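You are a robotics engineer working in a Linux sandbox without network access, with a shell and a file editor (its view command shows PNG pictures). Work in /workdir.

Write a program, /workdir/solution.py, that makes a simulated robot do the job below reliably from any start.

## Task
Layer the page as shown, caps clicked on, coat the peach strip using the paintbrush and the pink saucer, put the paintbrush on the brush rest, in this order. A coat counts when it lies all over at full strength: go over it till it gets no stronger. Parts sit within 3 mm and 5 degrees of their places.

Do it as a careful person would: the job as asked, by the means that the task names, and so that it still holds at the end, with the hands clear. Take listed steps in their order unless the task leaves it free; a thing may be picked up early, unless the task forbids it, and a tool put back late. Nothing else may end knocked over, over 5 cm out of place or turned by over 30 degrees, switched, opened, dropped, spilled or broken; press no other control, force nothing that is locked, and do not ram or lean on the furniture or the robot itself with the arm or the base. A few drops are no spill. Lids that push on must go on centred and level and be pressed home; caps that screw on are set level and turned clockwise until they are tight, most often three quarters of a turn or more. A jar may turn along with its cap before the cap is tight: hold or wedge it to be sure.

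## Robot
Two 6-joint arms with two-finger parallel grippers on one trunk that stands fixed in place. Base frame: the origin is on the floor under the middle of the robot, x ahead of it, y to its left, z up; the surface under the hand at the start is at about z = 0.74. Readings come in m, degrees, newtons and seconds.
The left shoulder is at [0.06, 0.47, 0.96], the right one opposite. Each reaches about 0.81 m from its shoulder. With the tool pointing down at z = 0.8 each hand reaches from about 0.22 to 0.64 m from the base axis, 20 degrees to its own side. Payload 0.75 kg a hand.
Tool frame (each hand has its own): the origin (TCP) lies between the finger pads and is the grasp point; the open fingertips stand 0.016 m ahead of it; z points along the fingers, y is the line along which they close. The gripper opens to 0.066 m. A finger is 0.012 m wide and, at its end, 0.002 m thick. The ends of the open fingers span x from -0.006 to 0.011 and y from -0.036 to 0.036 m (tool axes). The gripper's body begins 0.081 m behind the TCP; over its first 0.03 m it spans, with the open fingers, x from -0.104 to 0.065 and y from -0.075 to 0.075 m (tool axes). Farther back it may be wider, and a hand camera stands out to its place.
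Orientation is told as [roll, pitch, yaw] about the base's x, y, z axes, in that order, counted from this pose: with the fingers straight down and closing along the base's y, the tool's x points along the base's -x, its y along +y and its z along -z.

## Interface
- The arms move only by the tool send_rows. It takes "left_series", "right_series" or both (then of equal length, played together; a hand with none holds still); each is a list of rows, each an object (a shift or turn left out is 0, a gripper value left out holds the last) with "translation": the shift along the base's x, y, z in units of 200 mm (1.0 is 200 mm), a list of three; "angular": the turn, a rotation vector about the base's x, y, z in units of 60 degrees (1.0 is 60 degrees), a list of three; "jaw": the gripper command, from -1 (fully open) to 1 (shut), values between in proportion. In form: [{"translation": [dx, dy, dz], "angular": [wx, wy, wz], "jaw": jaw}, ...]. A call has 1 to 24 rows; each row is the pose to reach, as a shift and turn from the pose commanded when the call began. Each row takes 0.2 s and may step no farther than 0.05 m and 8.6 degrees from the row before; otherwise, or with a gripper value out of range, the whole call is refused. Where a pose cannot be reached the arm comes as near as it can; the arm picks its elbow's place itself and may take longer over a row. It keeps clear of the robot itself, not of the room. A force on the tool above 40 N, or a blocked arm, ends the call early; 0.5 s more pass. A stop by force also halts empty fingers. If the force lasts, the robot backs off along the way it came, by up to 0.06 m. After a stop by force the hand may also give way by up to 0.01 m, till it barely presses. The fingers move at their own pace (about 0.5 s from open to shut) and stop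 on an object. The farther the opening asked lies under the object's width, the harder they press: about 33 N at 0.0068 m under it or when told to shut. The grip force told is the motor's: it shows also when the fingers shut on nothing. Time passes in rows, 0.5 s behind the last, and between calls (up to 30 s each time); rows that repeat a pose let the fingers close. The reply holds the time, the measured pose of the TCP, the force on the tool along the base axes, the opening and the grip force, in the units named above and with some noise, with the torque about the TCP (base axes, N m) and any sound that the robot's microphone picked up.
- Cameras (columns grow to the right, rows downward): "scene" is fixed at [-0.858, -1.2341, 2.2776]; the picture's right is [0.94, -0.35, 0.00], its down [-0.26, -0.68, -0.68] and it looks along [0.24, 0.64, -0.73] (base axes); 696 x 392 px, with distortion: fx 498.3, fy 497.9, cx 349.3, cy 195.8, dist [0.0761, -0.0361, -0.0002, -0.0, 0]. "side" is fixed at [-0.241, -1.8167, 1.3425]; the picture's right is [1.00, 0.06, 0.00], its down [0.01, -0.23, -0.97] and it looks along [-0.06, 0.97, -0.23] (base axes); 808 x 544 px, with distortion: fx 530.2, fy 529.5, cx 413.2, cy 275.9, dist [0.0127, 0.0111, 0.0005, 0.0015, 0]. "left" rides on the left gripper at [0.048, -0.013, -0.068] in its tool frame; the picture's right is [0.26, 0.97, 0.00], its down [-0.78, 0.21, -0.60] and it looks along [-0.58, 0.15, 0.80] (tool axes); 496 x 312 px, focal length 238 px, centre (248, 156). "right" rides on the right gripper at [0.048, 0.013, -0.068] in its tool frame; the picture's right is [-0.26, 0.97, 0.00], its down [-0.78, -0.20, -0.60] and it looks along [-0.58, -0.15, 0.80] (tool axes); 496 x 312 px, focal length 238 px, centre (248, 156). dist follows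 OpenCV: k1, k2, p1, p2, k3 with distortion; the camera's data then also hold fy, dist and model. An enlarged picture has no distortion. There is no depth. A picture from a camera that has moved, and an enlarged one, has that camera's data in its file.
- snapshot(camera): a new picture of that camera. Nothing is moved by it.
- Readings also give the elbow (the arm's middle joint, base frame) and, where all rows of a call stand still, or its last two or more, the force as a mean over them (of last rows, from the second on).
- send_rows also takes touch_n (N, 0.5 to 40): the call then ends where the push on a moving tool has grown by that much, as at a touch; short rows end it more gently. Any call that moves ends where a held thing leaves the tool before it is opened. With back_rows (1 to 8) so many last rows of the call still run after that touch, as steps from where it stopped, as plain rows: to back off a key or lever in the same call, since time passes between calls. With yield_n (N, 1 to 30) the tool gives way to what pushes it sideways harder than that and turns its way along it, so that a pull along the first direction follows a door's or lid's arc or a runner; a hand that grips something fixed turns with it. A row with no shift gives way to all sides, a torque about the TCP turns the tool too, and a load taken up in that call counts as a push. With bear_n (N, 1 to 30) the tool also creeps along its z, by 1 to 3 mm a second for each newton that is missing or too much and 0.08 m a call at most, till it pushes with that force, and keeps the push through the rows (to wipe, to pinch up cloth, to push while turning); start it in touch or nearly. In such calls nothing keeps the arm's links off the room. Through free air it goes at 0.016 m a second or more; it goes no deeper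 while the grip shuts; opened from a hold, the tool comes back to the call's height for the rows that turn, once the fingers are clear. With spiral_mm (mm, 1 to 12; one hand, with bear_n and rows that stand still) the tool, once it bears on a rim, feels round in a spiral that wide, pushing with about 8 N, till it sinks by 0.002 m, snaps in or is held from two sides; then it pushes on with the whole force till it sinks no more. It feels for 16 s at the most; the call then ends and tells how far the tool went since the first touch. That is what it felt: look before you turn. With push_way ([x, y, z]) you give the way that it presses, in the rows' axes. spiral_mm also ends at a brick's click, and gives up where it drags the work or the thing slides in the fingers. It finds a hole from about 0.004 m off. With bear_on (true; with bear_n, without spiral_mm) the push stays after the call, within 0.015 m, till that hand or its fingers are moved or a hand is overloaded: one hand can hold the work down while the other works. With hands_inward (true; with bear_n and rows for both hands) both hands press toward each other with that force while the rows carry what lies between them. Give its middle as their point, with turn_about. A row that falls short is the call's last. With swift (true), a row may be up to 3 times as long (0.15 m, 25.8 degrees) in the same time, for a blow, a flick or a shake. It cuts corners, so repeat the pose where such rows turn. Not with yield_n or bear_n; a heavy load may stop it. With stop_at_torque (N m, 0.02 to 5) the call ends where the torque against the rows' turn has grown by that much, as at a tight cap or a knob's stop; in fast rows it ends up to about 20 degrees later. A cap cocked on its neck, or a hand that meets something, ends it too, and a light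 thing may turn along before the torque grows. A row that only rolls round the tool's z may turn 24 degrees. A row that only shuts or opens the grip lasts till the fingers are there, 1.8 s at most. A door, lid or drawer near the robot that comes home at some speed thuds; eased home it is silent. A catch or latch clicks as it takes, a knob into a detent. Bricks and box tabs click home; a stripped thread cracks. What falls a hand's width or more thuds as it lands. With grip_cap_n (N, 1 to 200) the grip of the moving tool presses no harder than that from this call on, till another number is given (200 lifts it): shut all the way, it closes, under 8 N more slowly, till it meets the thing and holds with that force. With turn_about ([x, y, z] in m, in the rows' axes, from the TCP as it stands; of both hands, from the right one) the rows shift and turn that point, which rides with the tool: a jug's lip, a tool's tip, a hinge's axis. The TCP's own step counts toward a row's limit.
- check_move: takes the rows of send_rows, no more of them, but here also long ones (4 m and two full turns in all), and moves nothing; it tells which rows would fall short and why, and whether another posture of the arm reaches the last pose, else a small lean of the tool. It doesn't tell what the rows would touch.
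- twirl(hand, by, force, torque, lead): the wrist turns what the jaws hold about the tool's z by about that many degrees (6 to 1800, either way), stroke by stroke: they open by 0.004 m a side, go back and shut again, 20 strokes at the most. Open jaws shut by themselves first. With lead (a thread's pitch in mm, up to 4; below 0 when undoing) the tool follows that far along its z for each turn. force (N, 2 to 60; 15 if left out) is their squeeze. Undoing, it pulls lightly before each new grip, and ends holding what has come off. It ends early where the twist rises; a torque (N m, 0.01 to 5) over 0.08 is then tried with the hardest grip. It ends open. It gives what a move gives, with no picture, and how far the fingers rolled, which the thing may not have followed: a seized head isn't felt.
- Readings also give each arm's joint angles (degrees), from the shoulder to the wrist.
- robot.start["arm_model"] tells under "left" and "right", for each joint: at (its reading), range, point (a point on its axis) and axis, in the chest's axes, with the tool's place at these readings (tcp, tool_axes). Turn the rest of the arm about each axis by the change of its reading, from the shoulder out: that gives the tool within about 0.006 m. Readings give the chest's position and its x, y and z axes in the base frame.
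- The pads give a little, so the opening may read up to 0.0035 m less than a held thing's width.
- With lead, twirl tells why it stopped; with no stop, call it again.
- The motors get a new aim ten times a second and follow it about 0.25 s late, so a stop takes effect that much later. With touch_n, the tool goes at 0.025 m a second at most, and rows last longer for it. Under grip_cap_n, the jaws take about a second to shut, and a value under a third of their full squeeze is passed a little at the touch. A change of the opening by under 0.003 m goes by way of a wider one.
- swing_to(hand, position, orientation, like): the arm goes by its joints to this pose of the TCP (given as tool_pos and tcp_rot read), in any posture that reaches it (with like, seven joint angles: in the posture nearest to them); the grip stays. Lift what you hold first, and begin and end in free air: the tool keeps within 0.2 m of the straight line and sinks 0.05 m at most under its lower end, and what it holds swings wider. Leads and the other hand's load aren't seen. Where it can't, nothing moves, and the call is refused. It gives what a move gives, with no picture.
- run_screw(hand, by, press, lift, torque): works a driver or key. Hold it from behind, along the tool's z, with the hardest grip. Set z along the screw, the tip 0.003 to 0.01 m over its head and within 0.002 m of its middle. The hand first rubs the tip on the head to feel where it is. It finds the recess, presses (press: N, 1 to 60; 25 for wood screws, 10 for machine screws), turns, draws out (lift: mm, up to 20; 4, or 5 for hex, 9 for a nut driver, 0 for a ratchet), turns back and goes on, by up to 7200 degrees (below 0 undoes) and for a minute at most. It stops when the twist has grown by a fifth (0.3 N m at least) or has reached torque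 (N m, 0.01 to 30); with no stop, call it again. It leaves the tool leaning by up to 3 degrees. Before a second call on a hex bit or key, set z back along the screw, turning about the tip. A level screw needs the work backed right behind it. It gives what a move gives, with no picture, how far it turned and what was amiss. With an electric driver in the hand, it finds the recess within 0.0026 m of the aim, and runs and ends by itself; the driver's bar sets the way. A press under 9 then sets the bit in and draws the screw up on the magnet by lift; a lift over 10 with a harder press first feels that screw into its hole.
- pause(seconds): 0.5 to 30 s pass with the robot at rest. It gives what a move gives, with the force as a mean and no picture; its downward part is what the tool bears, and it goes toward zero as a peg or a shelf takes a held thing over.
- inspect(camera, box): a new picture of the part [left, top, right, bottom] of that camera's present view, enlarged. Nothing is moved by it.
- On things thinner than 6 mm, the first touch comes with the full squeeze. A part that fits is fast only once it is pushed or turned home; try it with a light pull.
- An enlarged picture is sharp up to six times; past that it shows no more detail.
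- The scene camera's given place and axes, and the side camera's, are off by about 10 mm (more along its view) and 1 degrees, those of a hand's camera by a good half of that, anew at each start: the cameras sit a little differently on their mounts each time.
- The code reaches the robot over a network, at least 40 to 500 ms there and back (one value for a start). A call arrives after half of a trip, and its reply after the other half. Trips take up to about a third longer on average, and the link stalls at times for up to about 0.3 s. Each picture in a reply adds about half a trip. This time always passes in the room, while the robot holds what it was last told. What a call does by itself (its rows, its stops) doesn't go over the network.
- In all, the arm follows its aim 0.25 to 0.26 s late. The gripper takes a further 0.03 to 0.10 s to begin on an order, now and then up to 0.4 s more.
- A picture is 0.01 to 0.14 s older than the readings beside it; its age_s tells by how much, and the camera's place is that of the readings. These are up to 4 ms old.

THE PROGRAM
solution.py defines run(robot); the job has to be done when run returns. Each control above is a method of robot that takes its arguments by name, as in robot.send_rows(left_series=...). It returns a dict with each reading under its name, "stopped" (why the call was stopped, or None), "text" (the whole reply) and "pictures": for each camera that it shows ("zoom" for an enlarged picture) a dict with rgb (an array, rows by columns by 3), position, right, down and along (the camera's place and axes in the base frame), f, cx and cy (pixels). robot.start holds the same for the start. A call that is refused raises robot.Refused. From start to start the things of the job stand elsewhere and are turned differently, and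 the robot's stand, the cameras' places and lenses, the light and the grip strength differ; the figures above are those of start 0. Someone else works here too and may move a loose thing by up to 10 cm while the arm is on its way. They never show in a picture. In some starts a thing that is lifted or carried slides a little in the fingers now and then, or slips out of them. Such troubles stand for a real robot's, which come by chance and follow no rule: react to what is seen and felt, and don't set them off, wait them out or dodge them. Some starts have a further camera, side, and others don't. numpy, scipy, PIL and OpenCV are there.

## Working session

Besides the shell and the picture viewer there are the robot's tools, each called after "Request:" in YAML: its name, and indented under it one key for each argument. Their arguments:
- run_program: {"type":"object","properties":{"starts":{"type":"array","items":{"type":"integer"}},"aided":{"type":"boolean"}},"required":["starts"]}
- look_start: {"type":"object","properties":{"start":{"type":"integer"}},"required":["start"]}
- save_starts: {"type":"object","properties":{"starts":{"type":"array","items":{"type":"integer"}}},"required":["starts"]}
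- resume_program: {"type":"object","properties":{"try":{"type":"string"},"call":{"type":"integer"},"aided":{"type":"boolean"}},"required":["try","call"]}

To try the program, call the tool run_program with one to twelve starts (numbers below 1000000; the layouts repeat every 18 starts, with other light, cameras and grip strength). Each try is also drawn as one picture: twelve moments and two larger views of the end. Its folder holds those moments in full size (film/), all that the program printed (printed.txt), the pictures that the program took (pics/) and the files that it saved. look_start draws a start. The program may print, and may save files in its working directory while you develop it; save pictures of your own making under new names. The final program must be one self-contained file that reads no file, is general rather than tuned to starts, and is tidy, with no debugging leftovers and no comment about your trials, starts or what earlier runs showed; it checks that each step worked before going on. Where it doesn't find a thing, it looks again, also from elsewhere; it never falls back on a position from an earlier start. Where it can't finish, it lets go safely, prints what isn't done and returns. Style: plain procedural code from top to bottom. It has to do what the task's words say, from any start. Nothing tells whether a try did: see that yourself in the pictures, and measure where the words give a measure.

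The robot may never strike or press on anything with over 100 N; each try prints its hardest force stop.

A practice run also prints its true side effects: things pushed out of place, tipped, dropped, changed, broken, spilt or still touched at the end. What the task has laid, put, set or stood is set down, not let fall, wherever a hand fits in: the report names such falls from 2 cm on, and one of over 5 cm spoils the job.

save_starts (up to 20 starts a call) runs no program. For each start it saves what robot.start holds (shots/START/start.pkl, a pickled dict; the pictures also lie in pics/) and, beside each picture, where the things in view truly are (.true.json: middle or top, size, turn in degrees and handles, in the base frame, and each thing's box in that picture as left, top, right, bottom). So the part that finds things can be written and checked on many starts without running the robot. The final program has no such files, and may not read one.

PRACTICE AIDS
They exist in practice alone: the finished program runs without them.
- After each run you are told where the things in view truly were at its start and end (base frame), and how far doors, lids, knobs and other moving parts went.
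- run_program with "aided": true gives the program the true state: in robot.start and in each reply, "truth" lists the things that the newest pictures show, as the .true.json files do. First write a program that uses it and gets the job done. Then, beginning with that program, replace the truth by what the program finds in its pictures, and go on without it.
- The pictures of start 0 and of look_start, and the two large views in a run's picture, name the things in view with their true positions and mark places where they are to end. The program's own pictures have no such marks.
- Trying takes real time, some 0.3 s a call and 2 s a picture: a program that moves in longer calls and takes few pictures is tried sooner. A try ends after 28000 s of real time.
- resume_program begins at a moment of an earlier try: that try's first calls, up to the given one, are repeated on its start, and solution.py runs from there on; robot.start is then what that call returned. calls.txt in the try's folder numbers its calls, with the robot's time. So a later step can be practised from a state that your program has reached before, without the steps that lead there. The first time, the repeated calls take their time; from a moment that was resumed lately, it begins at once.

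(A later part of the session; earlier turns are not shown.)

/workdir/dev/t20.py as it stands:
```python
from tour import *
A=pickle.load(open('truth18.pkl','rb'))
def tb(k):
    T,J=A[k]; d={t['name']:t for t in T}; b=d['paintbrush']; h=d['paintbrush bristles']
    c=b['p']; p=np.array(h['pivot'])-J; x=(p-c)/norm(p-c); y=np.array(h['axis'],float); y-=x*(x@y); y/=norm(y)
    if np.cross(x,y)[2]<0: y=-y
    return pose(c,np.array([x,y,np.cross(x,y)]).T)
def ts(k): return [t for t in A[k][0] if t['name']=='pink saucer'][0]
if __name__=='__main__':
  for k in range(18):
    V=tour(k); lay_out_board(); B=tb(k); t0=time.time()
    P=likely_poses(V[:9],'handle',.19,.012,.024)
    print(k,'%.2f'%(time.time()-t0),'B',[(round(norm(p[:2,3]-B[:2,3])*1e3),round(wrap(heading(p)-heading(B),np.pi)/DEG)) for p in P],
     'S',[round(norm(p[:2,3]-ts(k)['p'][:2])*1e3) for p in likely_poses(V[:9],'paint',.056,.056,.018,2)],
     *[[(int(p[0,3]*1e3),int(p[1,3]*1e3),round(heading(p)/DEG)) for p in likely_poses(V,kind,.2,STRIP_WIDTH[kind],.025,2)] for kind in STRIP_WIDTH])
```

```bash
cd /workdir; cat dev/hooks.py dev/xf.py dev/x28.py dev/x30.py dev/dtools.py dev/ed.py dev/t30.py; ls dev
```

```text
# ================= debug hooks
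import pickle, copy, time, os
import sys,types
_m=types.ModuleType('rec'); _m.Record=Record; Record.__module__='rec'; sys.modules['rec']=_m
np.set_printoptions(precision=4,suppress=True,linewidth=200)
DBG=Record(n=0,calls=0,views=[],truth=None)
class Spy:
    def __init__(s,r): s.r=r; s.start=r.start; s.Refused=r.Refused
    def __getattr__(s,k):
        f=getattr(s.r,k)
        def g(**a):
            r=f(**a); DBG.calls+=1
            if 'truth' in r: DBG.truth=r['truth']
            if r.get('stopped'): print('  [%d] STOPPED'%DBG.calls,r['stopped'])
            for l in r.get('text','').split('\n'):
                if any(w in l.lower() for w in('sound','heard','click','thud','out of reach')): print('  [%d]'%DBG.calls,l[:200])
            return r
        return g
_view_of=view_of
def view_of(arm,picture):
    v=_view_of(arm,picture); v.n=DBG.calls
    w=copy.deepcopy({k:x for k,x in vars(world).items() if k not in('robot','reply','views')}) if getattr(DBG,'deep',0) else None
    pickle.dump(dict(picture=picture,arm=arm,width=v.width,world=w,truth=DBG.truth),open('v%04d.pkl'%DBG.calls,'wb'))
    return v
_sight=sight
def sight(view,*a,**k):
    e=view.eye.copy(); ok=_sight(view,*a,**k); arm=view.arm
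    d=difference(e,arm.sightings[-1][1]) if ok else np.zeros(6); d2=difference(view.eye,arm.sightings[-1][1]) if ok else d
    if getattr(DBG,'loud',0) or (ok and len(arm.sightings)>9 and norm(d[:3])>.0015) or not ok: print('  [%d] sight'%view.n,arm.name,ok,six(d),'left',six(d2))
    return ok
def showcal(arm): print(arm.name,'off',(arm.offsets/DEG).round(2),'sh',arm.shoulder.round(4),'mount',((arm.mount-arm.told_mount)[:3,3]*1e3).round(1),(turn_vector(arm.mount[:3,:3]@arm.told_mount[:3,:3].T)/DEG).round(2))
def ckpt(name=''):
    print('CKPT',name,DBG.calls); pickle.dump({k:x for k,x in vars(world).items() if k!='robot'},open('ckpt%d.pkl'%DBG.calls,'wb'))
def restore(robot,run,n):
    import glob
    world.sounds=[]; world.failures=[]; vars(world).update(pickle.load(open((glob.glob('/workdir/runs/%s/ckpt%d.pkl'%(run,n)) or glob.glob('/workdir/runs/%s*/ckpt%d.pkl'%(run,n)))[0],'rb'))); world.robot=Spy(robot); DBG.calls=n
def truth(name,cam='scene'):
    r=world.robot.snapshot(camera=cam)
    for t in r.get('truth',[]):
        if name in t['name']: print('   T',t['name'],t.get('centre'),t.get('yaw'),t.get('tilt'),t.get('foot_top_z'),t.get('now',''))
def state(arm,tag=''):
    r=world.reply; T=where(arm); print('  [%d]'%DBG.calls,tag,(T[:3,3]*1e3).round(1),'F',r[arm.name+'_ft_force'],r.get(arm.name+'_mean force'),'w',opening(arm),r[arm.name+'_finger_force'])
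def six(d): return np.r_[d[:3]*1e3,d[3:]/DEG].round(1)
def P(T): return (T[:3,3]*1e3).round().astype(int)
def say(*a): print('[%d]'%DBG.calls,*a)
_locate=locate
def locate(views,thing,frame,*a,**k):
    f=_locate(views,thing,frame,*a,**k); who=sys._getframe(1).f_code.co_name
    if who not in('fit_cap',) and not(who=='fit_grip' and (not f.seen or thing.kind!='brush' and a[1]!=20)) and sys._getframe(2).f_code.co_name!='find' or 0: say('  loc',who[:12],thing.kind,six(difference(frame,f.pose)),f.count,'%.2f'%f.share,f.seen)
    return f
_settle=settle
def settle(arm,*a,**k):
    n=DBG.calls; r=_settle(arm,*a,**k); say('  settle %.1f mm'%(r*1e3),DBG.calls-n); return r
_take=take
def take(plan):
    T=plan.tool; z=T[:3,2]; yaw=bearing(T[:,1])-np.pi/2
    say('TAKE',plan.arm.name,plan.thing.kind,P(plan.thing.pose),'tilt %d'%(tilt(plan.thing.pose)/DEG),'yaw %d pitch %d'%(wrap(yaw)/DEG,np.arcsin(z@rz(yaw)[:,0])/DEG),'w',plan.width,'score %.2f'%plan.score)
    _take(plan); say('  held',opening(plan.arm),six(difference(inverse(plan.thing.pose)@plan.tool,plan.arm.grip)))
_press=press
def press(arm,goal,force):
    z=where(arm)[2,3]-goal[2,3]; _press(arm,goal,force); say('  press',force,'from %.1f'%(z*1e3),'to',((where(arm)-goal)[:3,3]*1e3).round(1),world.reply.get(arm.name+'_mean force'),world.sounds)
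_let_go=let_go
def let_go(arm,w): state(arm,'let go'); _let_go(arm,w)
_check_cap=check_cap
def check_cap(cap):
    old=list(world.caps); _check_cap(cap); new=[c for c in world.caps if c not in old]
    say('check',P(cap.pose),'->',[(P(c.pose),round(tilt(c.pose)/DEG),round(bearing(c.pose[:,2])/DEG)) for c in new])
_find=find
def find(thing,views):
    r=_find(thing,views); say('FIND',thing.kind,r,P(thing.pose),round(bearing(thing.pose[:,0])/DEG),round(tilt(thing.pose)/DEG)); return r
def _si(s,m): Exception.__init__(s,m); say('SETBACK' if isinstance(s,Setback) else 'TROUBLE',m)
Setback.__init__=_si; Trouble.__init__=_si
_keep=keep_trying
def keep_trying(step,*a):
    say('STEP',step.__name__,[x if isinstance(x,int) else P(x.pose) for x in a],'t=%d'%world.reply['clock']); r=_keep(step,*a); ckpt(); return r
DBG.deep=1
_shades=shades
def shades():
    s=_shades(); say('  shades',' '.join('%d/%d'%tuple(r*100) for r in s)); return s
_stroke=stroke
def stroke(deeper):
    say('STROKE',deeper,[(e and (round(bearing(e.tip[:,0])/DEG),round(tilt(e.tip)/DEG),round(float(e.score),1))) for e in stroke_ends(world.right.grip,relief(world.brush))]); _stroke(deeper)
_show_brush=show_brush
def show_brush():
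    r=_show_brush(); g=world.right.grip; say('SHOWN loaded',r,'grip',P(g),'pitch %.1f'%(np.arcsin(g[0,2])/DEG),'roll %.0f'%roll_of(g),'w',opening(world.right))
    if getattr(DBG,'tr',0): DBG.tr('shown')
    return r
_run=run
def run(robot): _run(Spy(robot))
DBG.setbacks=0; DBG.most=99
def _si(s,m):
    Exception.__init__(s,m); say('SETBACK' if isinstance(s,Setback) else 'TROUBLE',m); DBG.setbacks+=1
    if DBG.setbacks>DBG.most: raise SystemExit
Setback.__init__=_si; Trouble.__init__=_si
def restore_view(robot,run,n):
    import glob
    vars(world).update(pickle.load(open((glob.glob('/workdir/runs/%s/v%04d.pkl'%(run,n)) or glob.glob('/workdir/runs/%s*/v%04d.pkl'%(run,n)))[0],'rb'))['world']); world.robot=Spy(robot); world.reply=robot.start; DBG.calls=n
def tr(tag,J=None,cam='right',use=False):
    J=DBG.J if J is None else J
    r=world.robot.snapshot(camera=cam); T={t['name']:t for t in r.get('truth',[])}; arm=world.right
    if 'paintbrush' not in T or 'paintbrush bristles' not in T:
        if cam!='left': return tr(tag,J,'scene' if cam=='right' else 'left',use)
        return say('T',tag,'unseen')
    b,h=T['paintbrush'],T['paintbrush bristles']; c=np.array(b['centre'])-J; p=np.array(h['pivot'])-J; W=where(arm)
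    x=(p-c)/norm(p-c); y=np.array(h['axis'],float); y-=x*(x@y); y/=norm(y); y*=np.sign(y@W[:3,1])
    B=pose(p-x*.096,np.array([x,y,np.cross(x,y)]).T); I=inverse(W)@B
    say('T',tag,'pivot',(p*1e3).round().astype(int),'bend',h['now'],'slope %.0f'%(-np.arcsin(x[2])/DEG),'pitch %.1f'%(np.arcsin(I[2,0])/DEG),'roll %.0f'%(np.arcsin(I[1,2])/DEG),'err',((p-carry(W@inverse(arm.grip),[.096,0,0]))*1e3).round(1) if arm.held else '')
    if use: arm.grip=inverse(B)@W
    return pose(-BRUSH_TIP)@arm.grip
DBG.J=(.4385,.05,.74)
DBG.deep=1; DBG.most=12
import builtins
LOG=open('log.txt','w'); DBG.short=[]
def print(*a,**k):
    builtins.print(*a,file=LOG,flush=True,**k); s=' '.join(map(str,a))
    if any(w in s for w in ('SETBACK','TROUBLE','Stopped','may not','not drawn')): builtins.print(s[:110])
_locate2=locate
def locate(views,thing,frame,*a,**k):
    f=_locate(views,thing,frame,*a,**k); who=sys._getframe(1).f_code.co_name
    if who not in('fit_cap','fit_grip') and sys._getframe(2).f_code.co_name!='find': say('  loc',who[:12],thing.kind,six(difference(frame,f.pose)),f.count,'%.2f'%f.share,f.seen)
    return f
_fit_grip=fit_grip
def fit_grip(arm,*a):
    g=arm.grip; _fit_grip(arm,*a)
    if arm.held.kind!='brush': say('  grip',arm.held.kind,six(difference(inverse(g),inverse(arm.grip))))
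_run2=run
def run(robot):
    J=[t['centre'] for t in robot.start.get('truth',[]) if 'journal' in t['name']]
    if J: DBG.J=(J[0][0],J[0][1],.74); DBG.tr=tr
    _run2(robot)
def tr(tag,J=None,cam='right',use=False):
    J=DBG.J if J is None else J
    r=world.robot.snapshot(camera=cam); T={t['name']:t for t in r.get('truth',[])}; arm=world.right
    if 'paintbrush' not in T or 'paintbrush bristles' not in T:
        if cam!='left': return tr(tag,J,'scene' if cam=='right' else 'left',use)
        return say('T',tag,'unseen')
    b,h=T['paintbrush'],T['paintbrush bristles']; c=np.array(b['centre'])-J; p=np.array(h['pivot'])-J; W=where(arm)
    x=(p-c)/norm(p-c); y=np.array(h['axis'],float); y-=x*(x@y); y/=norm(y); y*=np.sign(y@W[:3,1])
    B=pose(p-x*.096,np.array([x,y,np.cross(x,y)]).T); I=inverse(W)@B
    say('T',tag,'pivot',(p*1e3).round().astype(int),'bend',h['now'],'slope %.0f'%(-np.arcsin(x[2])/DEG),'pitch %.1f'%(np.arcsin(I[2,0])/DEG),'roll %.0f'%(np.arcsin(I[1,2])/DEG),'err',((p-carry(W@inverse(arm.grip),[.096,0,0]))*1e3).round(1) if arm.held else '')
    if use: arm.grip=inverse(B)@W
    return pose(-BRUSH_TIP)@arm.grip
DBG.J=(.4385,.05,.74)
DBG.deep=1; DBG.most=1; DBG.tr=tr
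_move=move
def move(arm,*goals,**k):
    who=sys._getframe(1).f_code.co_name
    if who=='dip' and len(goals)>1: _move(arm,*goals,**k); tr('dip')
    elif who=='stroke' and len(goals)>1: _move(arm,*goals[:7],**k); tr('mid'); _move(arm,*goals[7:],**k); tr('end')
    else: _move(arm,*goals,**k)
_locate2=locate
def locate(views,thing,*a,**k): return (_locate if thing is world.right.held else _locate2)(views,thing,*a,**k)
def run(robot):
    restore(robot,'044',454); world.saucer.lost=True; seek(world.saucer)
    keep_trying(coat_strip); keep_trying(rest_brush); keep_trying(withdraw)
DBG.deep=0; DBG.most=3; locate=_locate; sight=_sight; settle=_settle
def tb(tag='',use=False,pic=True):
    arm=world.right; W=where(arm)
    v=look(world.left,carry(W@inverse(arm.grip),[.1,0,0]),.12); T={t['name']:t for t in DBG.truth}
    if 'paintbrush bristles' not in T or 'paintbrush' not in T:
        T={t['name']:t for t in world.robot.snapshot(camera='scene')['truth']}
    if 'paintbrush bristles' not in T: return say('unseen')
    b,h=T['paintbrush'],T['paintbrush bristles']; c=np.array(b['centre'])-DBG.J; p=np.array(h['pivot'])-DBG.J
    x=(p-c)/norm(p-c); y=np.array(h['axis'],float); y-=x*(x@y); y/=norm(y); y*=np.sign(y@W[:3,1])
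    B=pose(p-x*.096,np.array([x,y,np.cross(x,y)]).T); I=inverse(W)@B
    if 'pink saucer' in T: DBG.S=np.array(T['pink saucer']['centre'])-DBG.J
    col=np.array([np.sum((v.rgb[...,0]>1.7*v.rgb[...,1])&(v.rgb[...,2]<v.rgb[...,1])&(v.rgb[...,0]<150))])
    say(tag,'pivot-S',((p-DBG.S)*1e3).round().astype(int),'bend',h['now'],'slope %.0f'%(-np.arcsin(x[2])/DEG),'broll %.0f'%(np.arcsin(y[2])/DEG),'pitch %.1f'%(np.arcsin(I[2,0])/DEG),'roll %.0f'%(np.arcsin(I[1,2])/DEG),'col',col.round().astype(int),'F',world.reply['right_ft_force'])
    if use: arm.grip=inverse(B)@W
    return col[0]<30
def run(robot):
    restore_view(robot,'059_start1',345); arm=world.right; swing(arm,told_joints(arm)); DBG.J=(.489,-.001,.74); DBG.S=world.saucer.pose[:3,3]
    tb('pre',True); pool=DBG.S+[0,0,.005]
    aim=aim_brush(pose(pool),arm.grip,np.array([0,60,-60,90,-90,120,-120,150,-150,180]),(75,),relief(world.brush,world.saucer))
    say(bearing(aim.tip[:,0])/DEG,aim.score)
    tip=brush_pose(pool,bearing(aim.tip[:,0]),75*DEG); T=tip@pose(-BRUSH_TIP)@arm.grip
    travel(arm,shifted(T,.015*UP))
    for pen in (-6,-2,0,2,4,6,8,10,12):
        move(arm,shifted(T,-pen*MM*UP)); note(robot.pause(seconds=3))
        tb('pen %d'%pen)
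    move(arm,shifted(T,.03*UP)); tb('up')
DBG.deep=0; DBG.most=3; locate=_locate; sight=_sight; settle=_settle
def tb(tag='',use=False,pic=True):
    arm=world.right; W=where(arm)
    v=look(world.left,carry(W@inverse(arm.grip),[.1,0,0]),.12); T={t['name']:t for t in DBG.truth}
    if 'paintbrush bristles' not in T or 'paintbrush' not in T:
        T={t['name']:t for t in world.robot.snapshot(camera='scene')['truth']}
    if 'paintbrush bristles' not in T: return say('unseen')
    b,h=T['paintbrush'],T['paintbrush bristles']; c=np.array(b['centre'])-DBG.J; p=np.array(h['pivot'])-DBG.J
    x=(p-c)/norm(p-c); y=np.array(h['axis'],float); y-=x*(x@y); y/=norm(y); y*=np.sign(y@W[:3,1])
    B=pose(p-x*.096,np.array([x,y,np.cross(x,y)]).T); I=inverse(W)@B
    if 'pink saucer' in T: DBG.S=np.array(T['pink saucer']['centre'])-DBG.J
    col=np.array([np.sum((v.rgb[...,0]>1.7*v.rgb[...,1])&(v.rgb[...,2]<v.rgb[...,1])&(v.rgb[...,0]<150))])
    say(tag,'pivot-S',((p-DBG.S)*1e3).round().astype(int),'bend',h['now'],'slope %.0f'%(-np.arcsin(x[2])/DEG),'broll %.0f'%(np.arcsin(y[2])/DEG),'pitch %.1f'%(np.arcsin(I[2,0])/DEG),'roll %.0f'%(np.arcsin(I[1,2])/DEG),'col',col.round().astype(int),'F',world.reply['right_ft_force'])
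    if use: arm.grip=inverse(B)@W
    return col[0]<30
def sub(p,a,b):
    import glob
    p=glob.glob('/workdir/src/'+p+'*')[0]; s=open(p).read(); assert s.count(a)>=1,(p,a); open(p,'w').write(s.replace(a,b))
def cut(p,a):
    import glob
    p=glob.glob('/workdir/src/'+p+'*')[0]; s=open(p).read(); open(p,'w').write(s[:s.index(a)])
def add(p,t):
    import glob
    open(glob.glob('/workdir/src/'+p+'*')[0],'a').write(t)
def func(p,name,new):
    import glob,re
    p=glob.glob('/workdir/src/'+p+'*')[0]; s=open(p).read(); m=re.search(r'^def %s\(.*?(?=^\S|\Z)(?<!^def )'%name,s,re.S|re.M)
    i=s.index('def %s('%name); m=re.compile(r'\n\n\n(?=\S)|\n*\Z').search(s,i); open(p,'w').write(s[:i]+new.strip('\n')+s[m.start():])
from t23 import *
def show_brush(): world.right.grip=rolled(world.right.grip,ROLL)
lib.show_brush=show_brush
for k in map(int,sys.argv[1:]) if sys.argv[1:] else range(18):
  for ROLL in (-30,30):
    setup(k); world.failures=[]; t0=time.time(); print('==',k,A[k][1],ROLL,end='')
    try:
        clear_brush(); print('%.1fs'%(time.time()-t0)); t0=time.time()
        world.strips=[]; world.caps=[body('cap',shifted(p.pose,.006*UP),CAP) for p in world.posts]
        take_for_painting(); show_brush(); g=world.right.grip; print(' grip',P(g),'%.1fs'%(time.time()-t0))
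        print('   ends',[e and (round(bearing(e.tip[:,0])/DEG),round(tilt(e.tip)/DEG),round(float(e.score),1)) for e in stroke_ends(g,relief(world.brush))],end='')
        s=world.saucer; o=bearing(s.pose[:3,3]-world.right.shoulder)/DEG; e=aim_brush(carry(s.pose,POOL).mean(0),g,o+np.array([0,25,-25,50,-50,75,-75]),(40,46,34),relief(world.brush,s)); print(' dip',e and (round(bearing(e.tip[:,0])/DEG),round(tilt(e.tip)/DEG),round(float(e.score),1)),end='')
        lay_brush(ON_REST); print()
    except (Trouble,Setback) as e: print('TROUBLE',e)
an0.py
an1.py
an10.py
an2.py
an3.py
an4.py
an5.py
an6.py
an7.py
an8.py
an9.py
base0.py
cal0.pkl
cal0x.pkl
dtools.py
e1.py
e10.py
e11.py
e2.py
e3.py
e4.py
e5.py
e6.py
e60.py
e61.py
e62.py
e63.py
e64.py
e7.py
e8.py
e9.py
ed.py
hooks.py
lay.py
lib.py
mk.sh
mont.py
plot.py
ptools.py
src_v1
src_v2
src_v3
src_v4
src_v5
t1.py
t10.py
t11.py
t12.py
t13.py
t14.py
t15.py
t16.py
t17.py
t18.py
t19.py
t19b.py
t2.py
t20.py
t21.py
t22.py
t23.py
t24.py
t25.py
t26.py
t27.py
t28.py
t29.py
t3.py
t30.py
t31.py
t32.py
t33.py
t34.py
t35.py
t36.py
t37.py
t38.py
t39.py
t4.py
t40.py
t41.py
t5.py
t6.py
t7.py
t8.py
t9.py
tour.py
truth18.pkl
truthb.py
v.py
v2.py
x1.py
x10.py
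x11.py
x12.py
x13.py
x14.py
x15.py
x16.py
x17.py
x18.py
x19.py
x2.py
x20.py
x21.py
x22.py
x23.py
x24.py
x25.py
x25b.py
x26.py
x27.py
x28.py
x29.py
x3.py
x30.py
x4.py
x5.py
x6.py
x7.py
x8.py
x9.py
xf.py
```

```bash
cd /workdir; cat dev/t23.py dev/lib.py dev/v.py dev/v2.py dev/t34.py; ls runs | tail -20; ls runs/059_start1 | head -20; grep -n "SHOWN\|STROKE\|shades\|TAKE right brush\|SETBACK" runs/059_start*/log.txt | cut -c1-200 | head -120
```

```text
from t20 import *
def P(T): return (T[:3,3]*1e3).round().astype(int).tolist()
def yp(T):
    yaw=bearing(T[:,1])-np.pi/2; return '%d/%d'%(round(wrap(yaw)/DEG),round(np.arcsin(T[:3,2]@rz(yaw)[:,0])/DEG))
def take(plan): plan.arm.held=plan.thing; plan.arm.grip=inverse(plan.thing.pose)@plan.tool; print(' ',plan.arm.name[0].upper(),plan.thing.kind,P(plan.thing.pose)[:2],yp(plan.tool),'%.1f'%plan.score,end='')
def set_down(arm,tool,w):
    t=arm.held; t.pose=tool@inverse(arm.grip); arm.held=None; print(' ->',P(t.pose),yp(tool),'tilt %d'%(tilt(t.pose)/DEG),end=';')
    if t.kind=='cap': t.pose=pose([*t.pose[:2,3],.015]) if tilt(t.pose)<.8 else pose([*t.pose[:2,3],.016],rz(bearing(t.pose[:,2]))@ry(np.pi/2))
def see_brush(*a): pass
def check_cap(c): c.checked=True
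def move_strip(plan): take(plan); plan.arm.held=None; plan.thing.pose=plan.seat; print(' ->',P(plan.seat)[1],end=';')
def seat_cap(plan,post): take(plan); plan.arm.held=None; plan.thing.pose=shifted(post.pose,.006*UP); post.cap=plan.thing; print(' => %s %.1f'%(yp(plan.way.tool),plan.way.above*1e3),end=';')
import lib
for f in (take,set_down,see_brush,check_cap,move_strip,seat_cap): setattr(lib,f.__name__,f)
def setup(k):
    V=tour(k); world.failures=[]; lay_out_board()
    for a in (world.left,world.right): a.held=None
    find(world.brush,V[:9]); find(world.saucer,V[:9])
    for t in A[k][0]:
        if t['name']=='post cap': world.caps.append(body('cap',pose(t['p'],rz({0:np.pi,1:np.pi-.12,3:-np.pi/2}.get(k,0))@ry(t['tilt']*DEG)),CAP,checked=True))
if __name__=='__main__':
  for k in map(int,sys.argv[1:]):
    setup(k); print('==',k,A[k][1],len(world.caps))
    for step,a in [(clear_brush,())]+[(lay_layer,(i,)) for i in range(3)]+[(cap_post,(p,)) for p in world.posts]:
        t0=time.time()
        try: step(*a)
        except Trouble as e: print('TROUBLE',e,end='')
        print(' (%.1fs)'%(time.time()-t0),end='\n' if step is not lay_layer else '')
import glob,json,pickle,sys,time,__main__
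exec(''.join(open(f).read() for f in sorted(glob.glob('/workdir/src/*.py'))))
import sys,types
_m=types.ModuleType('rec'); _m.Record=Record; Record.__module__='rec'; sys.modules['rec']=_m
from mont import montage
def heading(f): return bearing(f[:,0])
np.set_printoptions(precision=4,suppress=True,linewidth=200)
def draw(view,things,covers=None,sc=1,fingers=False,reach=3):
    im=cv2.resize(view.rgb[...,::-1].clip(0,255).astype(np.uint8),None,fx=sc,fy=sc,interpolation=cv2.INTER_CUBIC)
    for t in things:
        for u in outline(view,carry(t.pose,t.points),5/sc)[1]: cv2.circle(im,tuple(np.int32((u+.5)*sc)),0 if sc>1 else 1,(0,255,0),-1)
        if covers is not None:
            for u in trace(view,t,t.pose,reach,covers)[1]: cv2.circle(im,tuple(np.int32((u+.5)*sc)),1,(0,0,255),-1)
    if fingers: e=cv2.Canny(cv2.resize(view.fingers.astype(np.uint8)*255,None,fx=sc,fy=sc),50,100)>0; im[e]=(255,0,255)
    cv2.putText(im,str(getattr(view,'n','')),(3,14),0,.5,(0,255,255),1)
    return im
def rundir(run): return (glob.glob('/workdir/runs/%s'%run) or sorted(glob.glob('/workdir/runs/%s*'%run)))[-1]
def loadview(run,n,arm=None):
    d=pickle.load(open(rundir(run)+'/v%04d.pkl'%n,'rb'))
    if d.get('world'): vars(world).update(d['world'])
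    a=arm or d['arm']; vars(a).setdefault('held',None); world.reply={a.name+'_gripper_width':d['width']}; v=view_of(a,d['picture']); v.n=n; v.truth=d['truth']; return v
def nums(run): return [int(f[-8:-4]) for f in sorted(glob.glob(rundir(run)+'/v*.pkl'))]
def show(ims,cols=3,sc=1,name='a'): cv2.imwrite('/workdir/view/%s.png'%name,montage(ims,cols,sc))
def showcal(arm): print(arm.name,'off',(arm.offsets/DEG).round(2),'sh',arm.shoulder.round(4),'mount',((arm.mount-arm.told_mount)[:3,3]*1e3).round(1),(turn_vector(arm.mount[:3,:3]@arm.told_mount[:3,:3].T)/DEG).round(2))
def six(d): return np.r_[d[:3]*1e3,d[3:]/DEG].round(2)
from lib import *
def wv(run,n):
    d=pickle.load(open(rundir(run)+'/v%04d.pkl'%n,'rb')); vars(world).update(d['world'])
    a=getattr(world,d['arm'].name); world.reply={a.name+'_gripper_width':d['width']}; v=view_of(a,d['picture']); v.n=n; v.truth=d['truth']; return v
if __name__=='__main__':
    ims=[]
    for a in sys.argv[2:]:
        v=wv(sys.argv[1],int(a)); ims.append(draw(v,[t for t in [world.brush,world.saucer]+world.caps if not t.lost or 1],fingers=True))
    show(ims,3)
from v import *
ims=[]
for a in sys.argv[1:]:
    r,n=a.split(':'); v=wv(r,int(n)); im=draw(v,[t for t in [world.board,world.page]+world.strips],sc=1); ims.append(im)
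show(ims,3)
from v import *
import re
def truth_of(v,name,J):
    return [(np.array(t['centre'])-J,t) for t in v.truth or [] if t['name']==name]
def cases(runs):
    for r in runs:
        J=None
        L=open(rundir(r)+'/log.txt').read().split('\n')
        for l in L:
            m=re.match(r'\[(\d+)\]\s+(loc see_before_g|grip|loc move_strip) (black|blue|peach)',l)
            if not m: continue
            v=wv(r,int(m[1])); j=[t for t in v.truth if 'journal' in t['name']]
            if j: J=np.array([*j[0]['centre'][:2],.74])
            if J is None: J=pickle.load(open('truth18.pkl','rb'))[int(r.split('start')[1])%18][1]
            yield r,int(m[1]),m[2][-6:],m[3],v,J
RUNS=['059_start%d'%k for k in (1,2,3,4,5,8,10,13,14)]
if __name__=='__main__':
  for r,n,what,kind,v,J in cases(RUNS):
    if what!='grip': continue
    arm=v.arm; s=arm.held; c,t=min(truth_of(v,kind+' strip',J),key=lambda p:norm(p[0]-s.pose[:3,3]))
    e=lambda:((carry(s.pose,[0,0,.002])-c)*1e3).round(1)
    e0=e(); sight(v); e1=e(); lib_where=v.tool; import lib; lib.where=lambda a:v.tool
    try: fit_grip(arm,v,[arm.grip],pose(),np.array([3*MM,.6*MM,3*MM,DEG,4*DEG,DEG]))
    except Setback: print('FAIL',end=' ')
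    print(r[9:],n,arm.name[0],kind,'prior',e1,'fit',e(),'tilt %.1f/%s'%(tilt(s.pose)/DEG,t['tilt']))
051_start0
052_start0
053_start0
054_start0
055_start0
056_start0
057_start0
058_start0
059_start1
059_start10
059_start13
059_start14
059_start2
059_start3
059_start4
059_start5
059_start8
060_start1
061_start1
062_start1
calls.txt
ckpt130.pkl
ckpt150.pkl
ckpt219.pkl
ckpt236.pkl
ckpt257.pkl
ckpt276.pkl
ckpt293.pkl
ckpt327.pkl
ckpt332.pkl
ckpt48.pkl
ckpt661.pkl
ckpt668.pkl
ckpt669.pkl
ckpt96.pkl
film
film.png
log.txt
pics
printed.txt
runs/059_start1/log.txt:190:[332] TAKE right brush [ -22 -234   30] tilt 0 yaw 0 pitch 38 w 0.03 score 2.86
runs/059_start1/log.txt:197:[343] SHOWN loaded False grip [-79   0   9] pitch 37.0 roll 0 w 0.007
runs/059_start1/log.txt:199:[345]   shades 105/102 108/104 112/104 106/106 105/102 104/100
runs/059_start1/log.txt:203:[353] SHOWN loaded False grip [-78   0  10] pitch 33.3 roll 0 w 0.007
runs/059_start1/log.txt:205:[355]   shades 105/102 108/104 112/104 106/106 105/102 104/100
runs/059_start1/log.txt:209:[363] SHOWN loaded False grip [-82   0  11] pitch 26.2 roll 0 w 0.007
runs/059_start1/log.txt:211:[365]   shades 105/102 108/104 112/104 106/106 105/102 104/100
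runs/059_start1/log.txt:215:[373] SHOWN loaded False grip [-81   0  10] pitch 21.8 roll 0 w 0.0066
runs/059_start1/log.txt:217:[375]   shades 105/101 108/104 112/104 106/106 105/102 104/100
runs/059_start1/log.txt:220:[383] SHOWN loaded False grip [-80   6  10] pitch 15.1 roll -30 w 0.0066
runs/059_start1/log.txt:222:[385]   shades 104/101 108/103 112/104 106/106 104/102 104/100
runs/059_start1/log.txt:226:[393] SHOWN loaded False grip [-78   6  10] pitch 8.8 roll -30 w 0.0066
runs/059_start1/log.txt:228:[395]   shades 105/101 108/104 112/104 106/106 105/102 104/100
runs/059_start1/log.txt:232:[404] SHOWN loaded False grip [-77   6  10] pitch 2.2 roll -30 w 0.0066
runs/059_start1/log.txt:234:[406]   shades 105/101 108/103 112/104 106/106 105/102 104/100
runs/059_start1/log.txt:237:[414] SHOWN loaded False grip [-76   6  11] pitch -4.3 roll -30 w 0.0066
runs/059_start1/log.txt:239:[416]   shades 105/101 108/103 112/104 106/106 105/102 104/100
runs/059_start1/log.txt:242:[424] SHOWN loaded False grip [-75   6  11] pitch -10.8 roll -30 w 0.0066
runs/059_start1/log.txt:244:[426]   shades 105/101 108/103 112/104 106/106 105/102 104/100
runs/059_start1/log.txt:247:[434] SHOWN loaded False grip [-73   6  10] pitch -17.0 roll -30 w 0.0066
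runs/059_start1/log.txt:249:[436]   shades 105/101 107/103 112/104 106/105 104/102 104/100
runs/059_start1/log.txt:252:[444] SHOWN loaded False grip [-69   6  10] pitch -24.0 roll -30 w 0.0066
runs/059_start1/log.txt:254:[446]   shades 104/101 107/103 111/104 106/105 104/102 104/100
runs/059_start1/log.txt:257:[454] SHOWN loaded False grip [-65   5   8] pitch -31.8 roll -30 w 0.0066
runs/059_start1/log.txt:259:[456]   shades 104/101 108/103 112/104 106/106 105/102 104/100
runs/059_start1/log.txt:269:[475] SHOWN loaded False grip [-62   5   8] pitch -39.7 roll -30 w 0.0066
runs/059_start1/log.txt:271:[477]   shades 104/101 107/103 111/104 106/105 105/102 104/100
runs/059_start1/log.txt:281:[497] SETBACK the arm falls short
runs/059_start1/log.txt:288:[509] TAKE right brush [ -19 -232   30] tilt 0 yaw 0 pitch 38 w 0.03 score 2.83
runs/059_start1/log.txt:295:[519] SHOWN loaded True grip [-79   0   9] pitch 37.5 roll 0 w 0.007
runs/059_start1/log.txt:297:[521]   shades 105/101 108/104 112/104 106/105 104/102 104/100
runs/059_start1/log.txt:301:[529] SHOWN loaded False grip [-101    0   11] pitch 31.1 roll 0 w 0.007
runs/059_start1/log.txt:303:[531]   shades 105/101 107/104 112/104 106/106 105/102 104/100
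runs/059_start1/log.txt:307:[539] SHOWN loaded False grip [-100    0   12] pitch 31.3 roll 0 w 0.007
runs/059_start1/log.txt:309:[541]   shades 105/101 108/103 112/104 106/106 104/102 104/100
runs/059_start1/log.txt:313:[549] SHOWN loaded False grip [-100    0   12] pitch 31.5 roll 0 w 0.007
runs/059_start1/log.txt:315:[551]   shades 105/101 108/103 112/104 106/105 104/102 104/100
runs/059_start1/log.txt:319:[559] SHOWN loaded False grip [-101    0   11] pitch 31.8 roll 0 w 0.007
runs/059_start1/log.txt:321:[561]   shades 105/101 108/103 112/104 106/106 104/102 104/100
runs/059_start1/log.txt:325:[569] SHOWN loaded False grip [-101    0   11] pitch 31.5 roll 0 w 0.0066
runs/059_start1/log.txt:327:[571]   shades 105/101 107/103 112/104 106/105 104/102 104/99
runs/059_start1/log.txt:331:[579] SHOWN loaded False grip [-101    0   11] pitch 31.7 roll 0 w 0.0066
runs/059_start1/log.txt:333:[581]   shades 105/101 108/103 112/104 106/106 104/102 104/100
runs/059_start1/log.txt:337:[589] SHOWN loaded False grip [-101    0   11] pitch 31.4 roll 0 w 0.0066
runs/059_start1/log.txt:339:[591]   shades 104/101 107/103 111/104 105/105 104/102 104/100
runs/059_start1/log.txt:343:[599] SHOWN loaded False grip [-101    0   11] pitch 31.4 roll 0 w 0.0066
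runs/059_start1/log.txt:345:[601]   shades 105/101 107/103 111/104 106/105 104/102 104/100
runs/059_start1/log.txt:349:[609] SHOWN loaded False grip [-102    6   10] pitch 31.5 roll -30 w 0.0066
runs/059_start1/log.txt:351:[611]   shades 105/101 107/103 111/104 106/105 104/102 104/100
runs/059_start1/log.txt:355:[619] SHOWN loaded False grip [-101    6   10] pitch 31.3 roll -30 w 0.0066
runs/059_start1/log.txt:357:[621]   shades 105/101 107/103 111/104 106/105 104/102 104/100
runs/059_start1/log.txt:361:[629] SHOWN loaded False grip [-101    6   10] pitch 31.2 roll -30 w 0.0066
runs/059_start1/log.txt:363:[631]   shades 104/101 107/103 111/104 105/105 104/102 104/100
runs/059_start1/log.txt:367:[639] SHOWN loaded False grip [-101    6   10] pitch 31.3 roll -30 w 0.0066
runs/059_start1/log.txt:369:[641]   shades 105/101 107/103 111/104 106/105 104/102 104/100
runs/059_start1/log.txt:373:[649] SHOWN loaded False grip [-101    0   10] pitch 31.7 roll 0 w 0.0066
runs/059_start1/log.txt:375:[651]   shades 104/101 107/103 110/104 105/105 104/102 104/100
runs/059_start1/log.txt:379:[659] SHOWN loaded False grip [-101    0   10] pitch 31.9 roll 0 w 0.0066
runs/059_start1/log.txt:381:[661]   shades 105/101 107/103 111/104 106/105 104/102 104/100
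runs/059_start10/log.txt:65:[144] SETBACK the peach strip doesn't lie in its place
runs/059_start10/log.txt:225:[396] TAKE right brush [ -22 -235   30] tilt 0 yaw 0 pitch 38 w 0.03 score 4.88
runs/059_start10/log.txt:230:[406] SHOWN loaded False grip [-17   3   5] pitch 38.0 roll -30 w 0.0084
runs/059_start10/log.txt:232:[408]   shades 105/104 107/104 111/104 105/105 104/100 103/101
runs/059_start10/log.txt:235:[416] SHOWN loaded False grip [-15   3   5] pitch 31.2 roll -30 w 0.0084
runs/059_start10/log.txt:237:[418]   shades 105/103 107/104 110/104 105/105 104/100 103/101
runs/059_start10/log.txt:240:[426] SHOWN loaded False grip [-16   3   6] pitch 22.2 roll -30 w 0.0084
runs/059_start10/log.txt:242:[428]   shades 105/104 107/105 111/104 105/105 104/100 103/101
runs/059_start10/log.txt:245:[436] SHOWN loaded False grip [-13   3   6] pitch 13.8 roll -30 w 0.0084
runs/059_start10/log.txt:247:[438]   shades 105/104 107/105 111/104 105/105 104/100 103/101
runs/059_start10/log.txt:250:[446] SHOWN loaded True grip [-13   3   6] pitch 5.2 roll -30 w 0.0084
runs/059_start10/log.txt:252:[447] STROKE 0.0015 [None, (90, 25, 1.3)]
runs/059_start10/log.txt:253:[447] SETBACK the paintbrush has shifted in the fingers
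runs/059_start10/log.txt:258:[460] TAKE right brush [ -20 -234   30] tilt 0 yaw 0 pitch 37 w 0.03 score 4.88
runs/059_start10/log.txt:263:[471] SHOWN loaded True grip [-17   0   9] pitch 37.6 roll 0 w 0.0109
runs/059_start10/log.txt:265:[473]   shades 105/104 107/104 111/104 105/105 104/100 103/102
runs/059_start10/log.txt:268:[481] SHOWN loaded True grip [-20   4   6] pitch 28.2 roll -30 w 0.0084
runs/059_start10/log.txt:270:[482] STROKE 0.0 [(70, 25, 0.9), (80, 35, 1.9)]
runs/059_start10/log.txt:271:[491] SHOWN loaded True grip [-16   3   5] pitch 28.1 roll -30 w 0.0084
runs/059_start10/log.txt:273:[493]   shades 97/93 65/61 63/58 76/73 100/91 101/98
runs/059_start10/log.txt:276:[501] SHOWN loaded True grip [-17   4   6] pitch 21.9 roll -30 w 0.0084
runs/059_start10/log.txt:278:[502] STROKE 0.0 [None, (90, 35, 1.8)]
runs/059_start10/log.txt:279:[502] SETBACK the paintbrush has shifted in the fingers
runs/059_start10/log.txt:285:[515] TAKE right brush [ -19 -232   30] tilt 0 yaw 0 pitch 38 w 0.03 score 4.88
runs/059_start10/log.txt:290:[524] SHOWN loaded True grip [-16   0   9] pitch 36.9 roll 0 w 0.0109
runs/059_start10/log.txt:292:[526]   shades 97/93 65/62 63/58 76/74 100/91 101/98
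runs/059_start10/log.txt:295:[534] SHOWN loaded True grip [-19   3   6] pitch 28.1 roll -30 w 0.0084
runs/059_start10/log.txt:297:[535] STROKE 0.0 [(70, 25, 0.8), (80, 35, 1.9)]
runs/059_start10/log.txt:298:[544] SHOWN loaded True grip [-15   3   5] pitch 27.2 roll -30 w 0.0084
runs/059_start10/log.txt:300:[546]   shades 97/93 65/61 63/58 76/73 100/91 101/98
runs/059_start10/log.txt:303:[554] SHOWN loaded True grip [-14   3   5] pitch 18.7 roll -30 w 0.0084
runs/059_start10/log.txt:305:[555] STROKE 0.0005 [None, (80, 30, 1.7)]
runs/059_start10/log.txt:306:[555] SETBACK the paintbrush has shifted in the fingers
runs/059_start10/log.txt:312:[568] TAKE right brush [ -14 -231   30] tilt 0 yaw 0 pitch 38 w 0.03 score 4.88
runs/059_start10/log.txt:317:[578] SHOWN loaded True grip [-15   0   9] pitch 37.5 roll 0 w 0.0109
runs/059_start10/log.txt:319:[580]   shades 97/93 65/61 63/58 76/73 100/91 101/98
runs/059_start10/log.txt:322:[588] SHOWN loaded True grip [-15   4   7] pitch 30.1 roll -30 w 0.0084
runs/059_start10/log.txt:324:[589] STROKE 0.0 [(70, 25, 0.9), (80, 35, 1.9)]
runs/059_start10/log.txt:325:[598] SHOWN loaded True grip [-14   4   6] pitch 28.8 roll -30 w 0.0084
runs/059_start10/log.txt:327:[600]   shades 67/65 62/59 63/58 58/58 66/56 96/62
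runs/059_start10/log.txt:330:[608] SHOWN loaded True grip [-13   4   7] pitch 24.3 roll -30 w 0.0084
runs/059_start10/log.txt:332:[609] STROKE 0.0 [None, (90, 35, 1.9)]
runs/059_start10/log.txt:333:[609] SETBACK the paintbrush has shifted in the fingers
runs/059_start10/log.txt:338:[621] TAKE right brush [ -10 -231   30] tilt 0 yaw 0 pitch 38 w 0.03 score 4.88
runs/059_start10/log.txt:343:[634] SHOWN loaded True grip [-17   3   5] pitch 40.0 roll -30 w 0.0087
runs/059_start10/log.txt:345:[636]   shades 67/65 62/59 63/58 58/58 66/56 96/63
runs/059_start10/log.txt:348:[644] SHOWN loaded True grip [-17   3   5] pitch 33.2 roll -30 w 0.0084
runs/059_start10/log.txt:350:[645] STROKE 0.0 [(70, 25, 1.2), (70, 35, 2.0)]
runs/059_start10/log.txt:351:[654] SHOWN loaded True grip [-16   3   6] pitch 30.2 roll -30 w 0.0084
runs/059_start10/log.txt:353:[656]   shades 67/64 62/58 64/58 58/57 66/56 93/62
runs/059_start10/log.txt:356:[664] SHOWN loaded True grip [-17   4   6] pitch 22.7 roll -30 w 0.0084
runs/059_start10/log.txt:358:[665] STROKE 0.0005 [None, (90, 35, 1.8)]
runs/059_start10/log.txt:359:[665] SETBACK the paintbrush has shifted in the fingers
runs/059_start10/log.txt:364:[677] TAKE right brush [  -8 -231   30] tilt 0 yaw 0 pitch 37 w 0.03 score 4.88
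runs/059_start10/log.txt:369:[689] SHOWN loaded True grip [-15   0  10] pitch 37.1 roll 0 w 0.0112
runs/059_start10/log.txt:371:[691]   shades 66/65 62/59 63/59 58/58 66/57 93/63
runs/059_start10/log.txt:374:[699] SHOWN loaded True grip [-15   4   7] pitch 29.3 roll -30 w 0.0084
runs/059_start10/log.txt:376:[700] STROKE 0.0 [(70, 25, 0.8), (80, 35, 1.9)]
runs/059_start10/log.txt:377:[709] SHOWN loaded True grip [-13   4   7] pitch 28.3 roll -30 w 0.0084
runs/059_start10/log.txt:379:[711]   shades 66/65 62/59 63/58 58/58 62/57 64/63
runs/059_start10/log.txt:382:[719] SHOWN loaded True grip [-13   4   7] pitch 24.7 roll -30 w 0.0084
```

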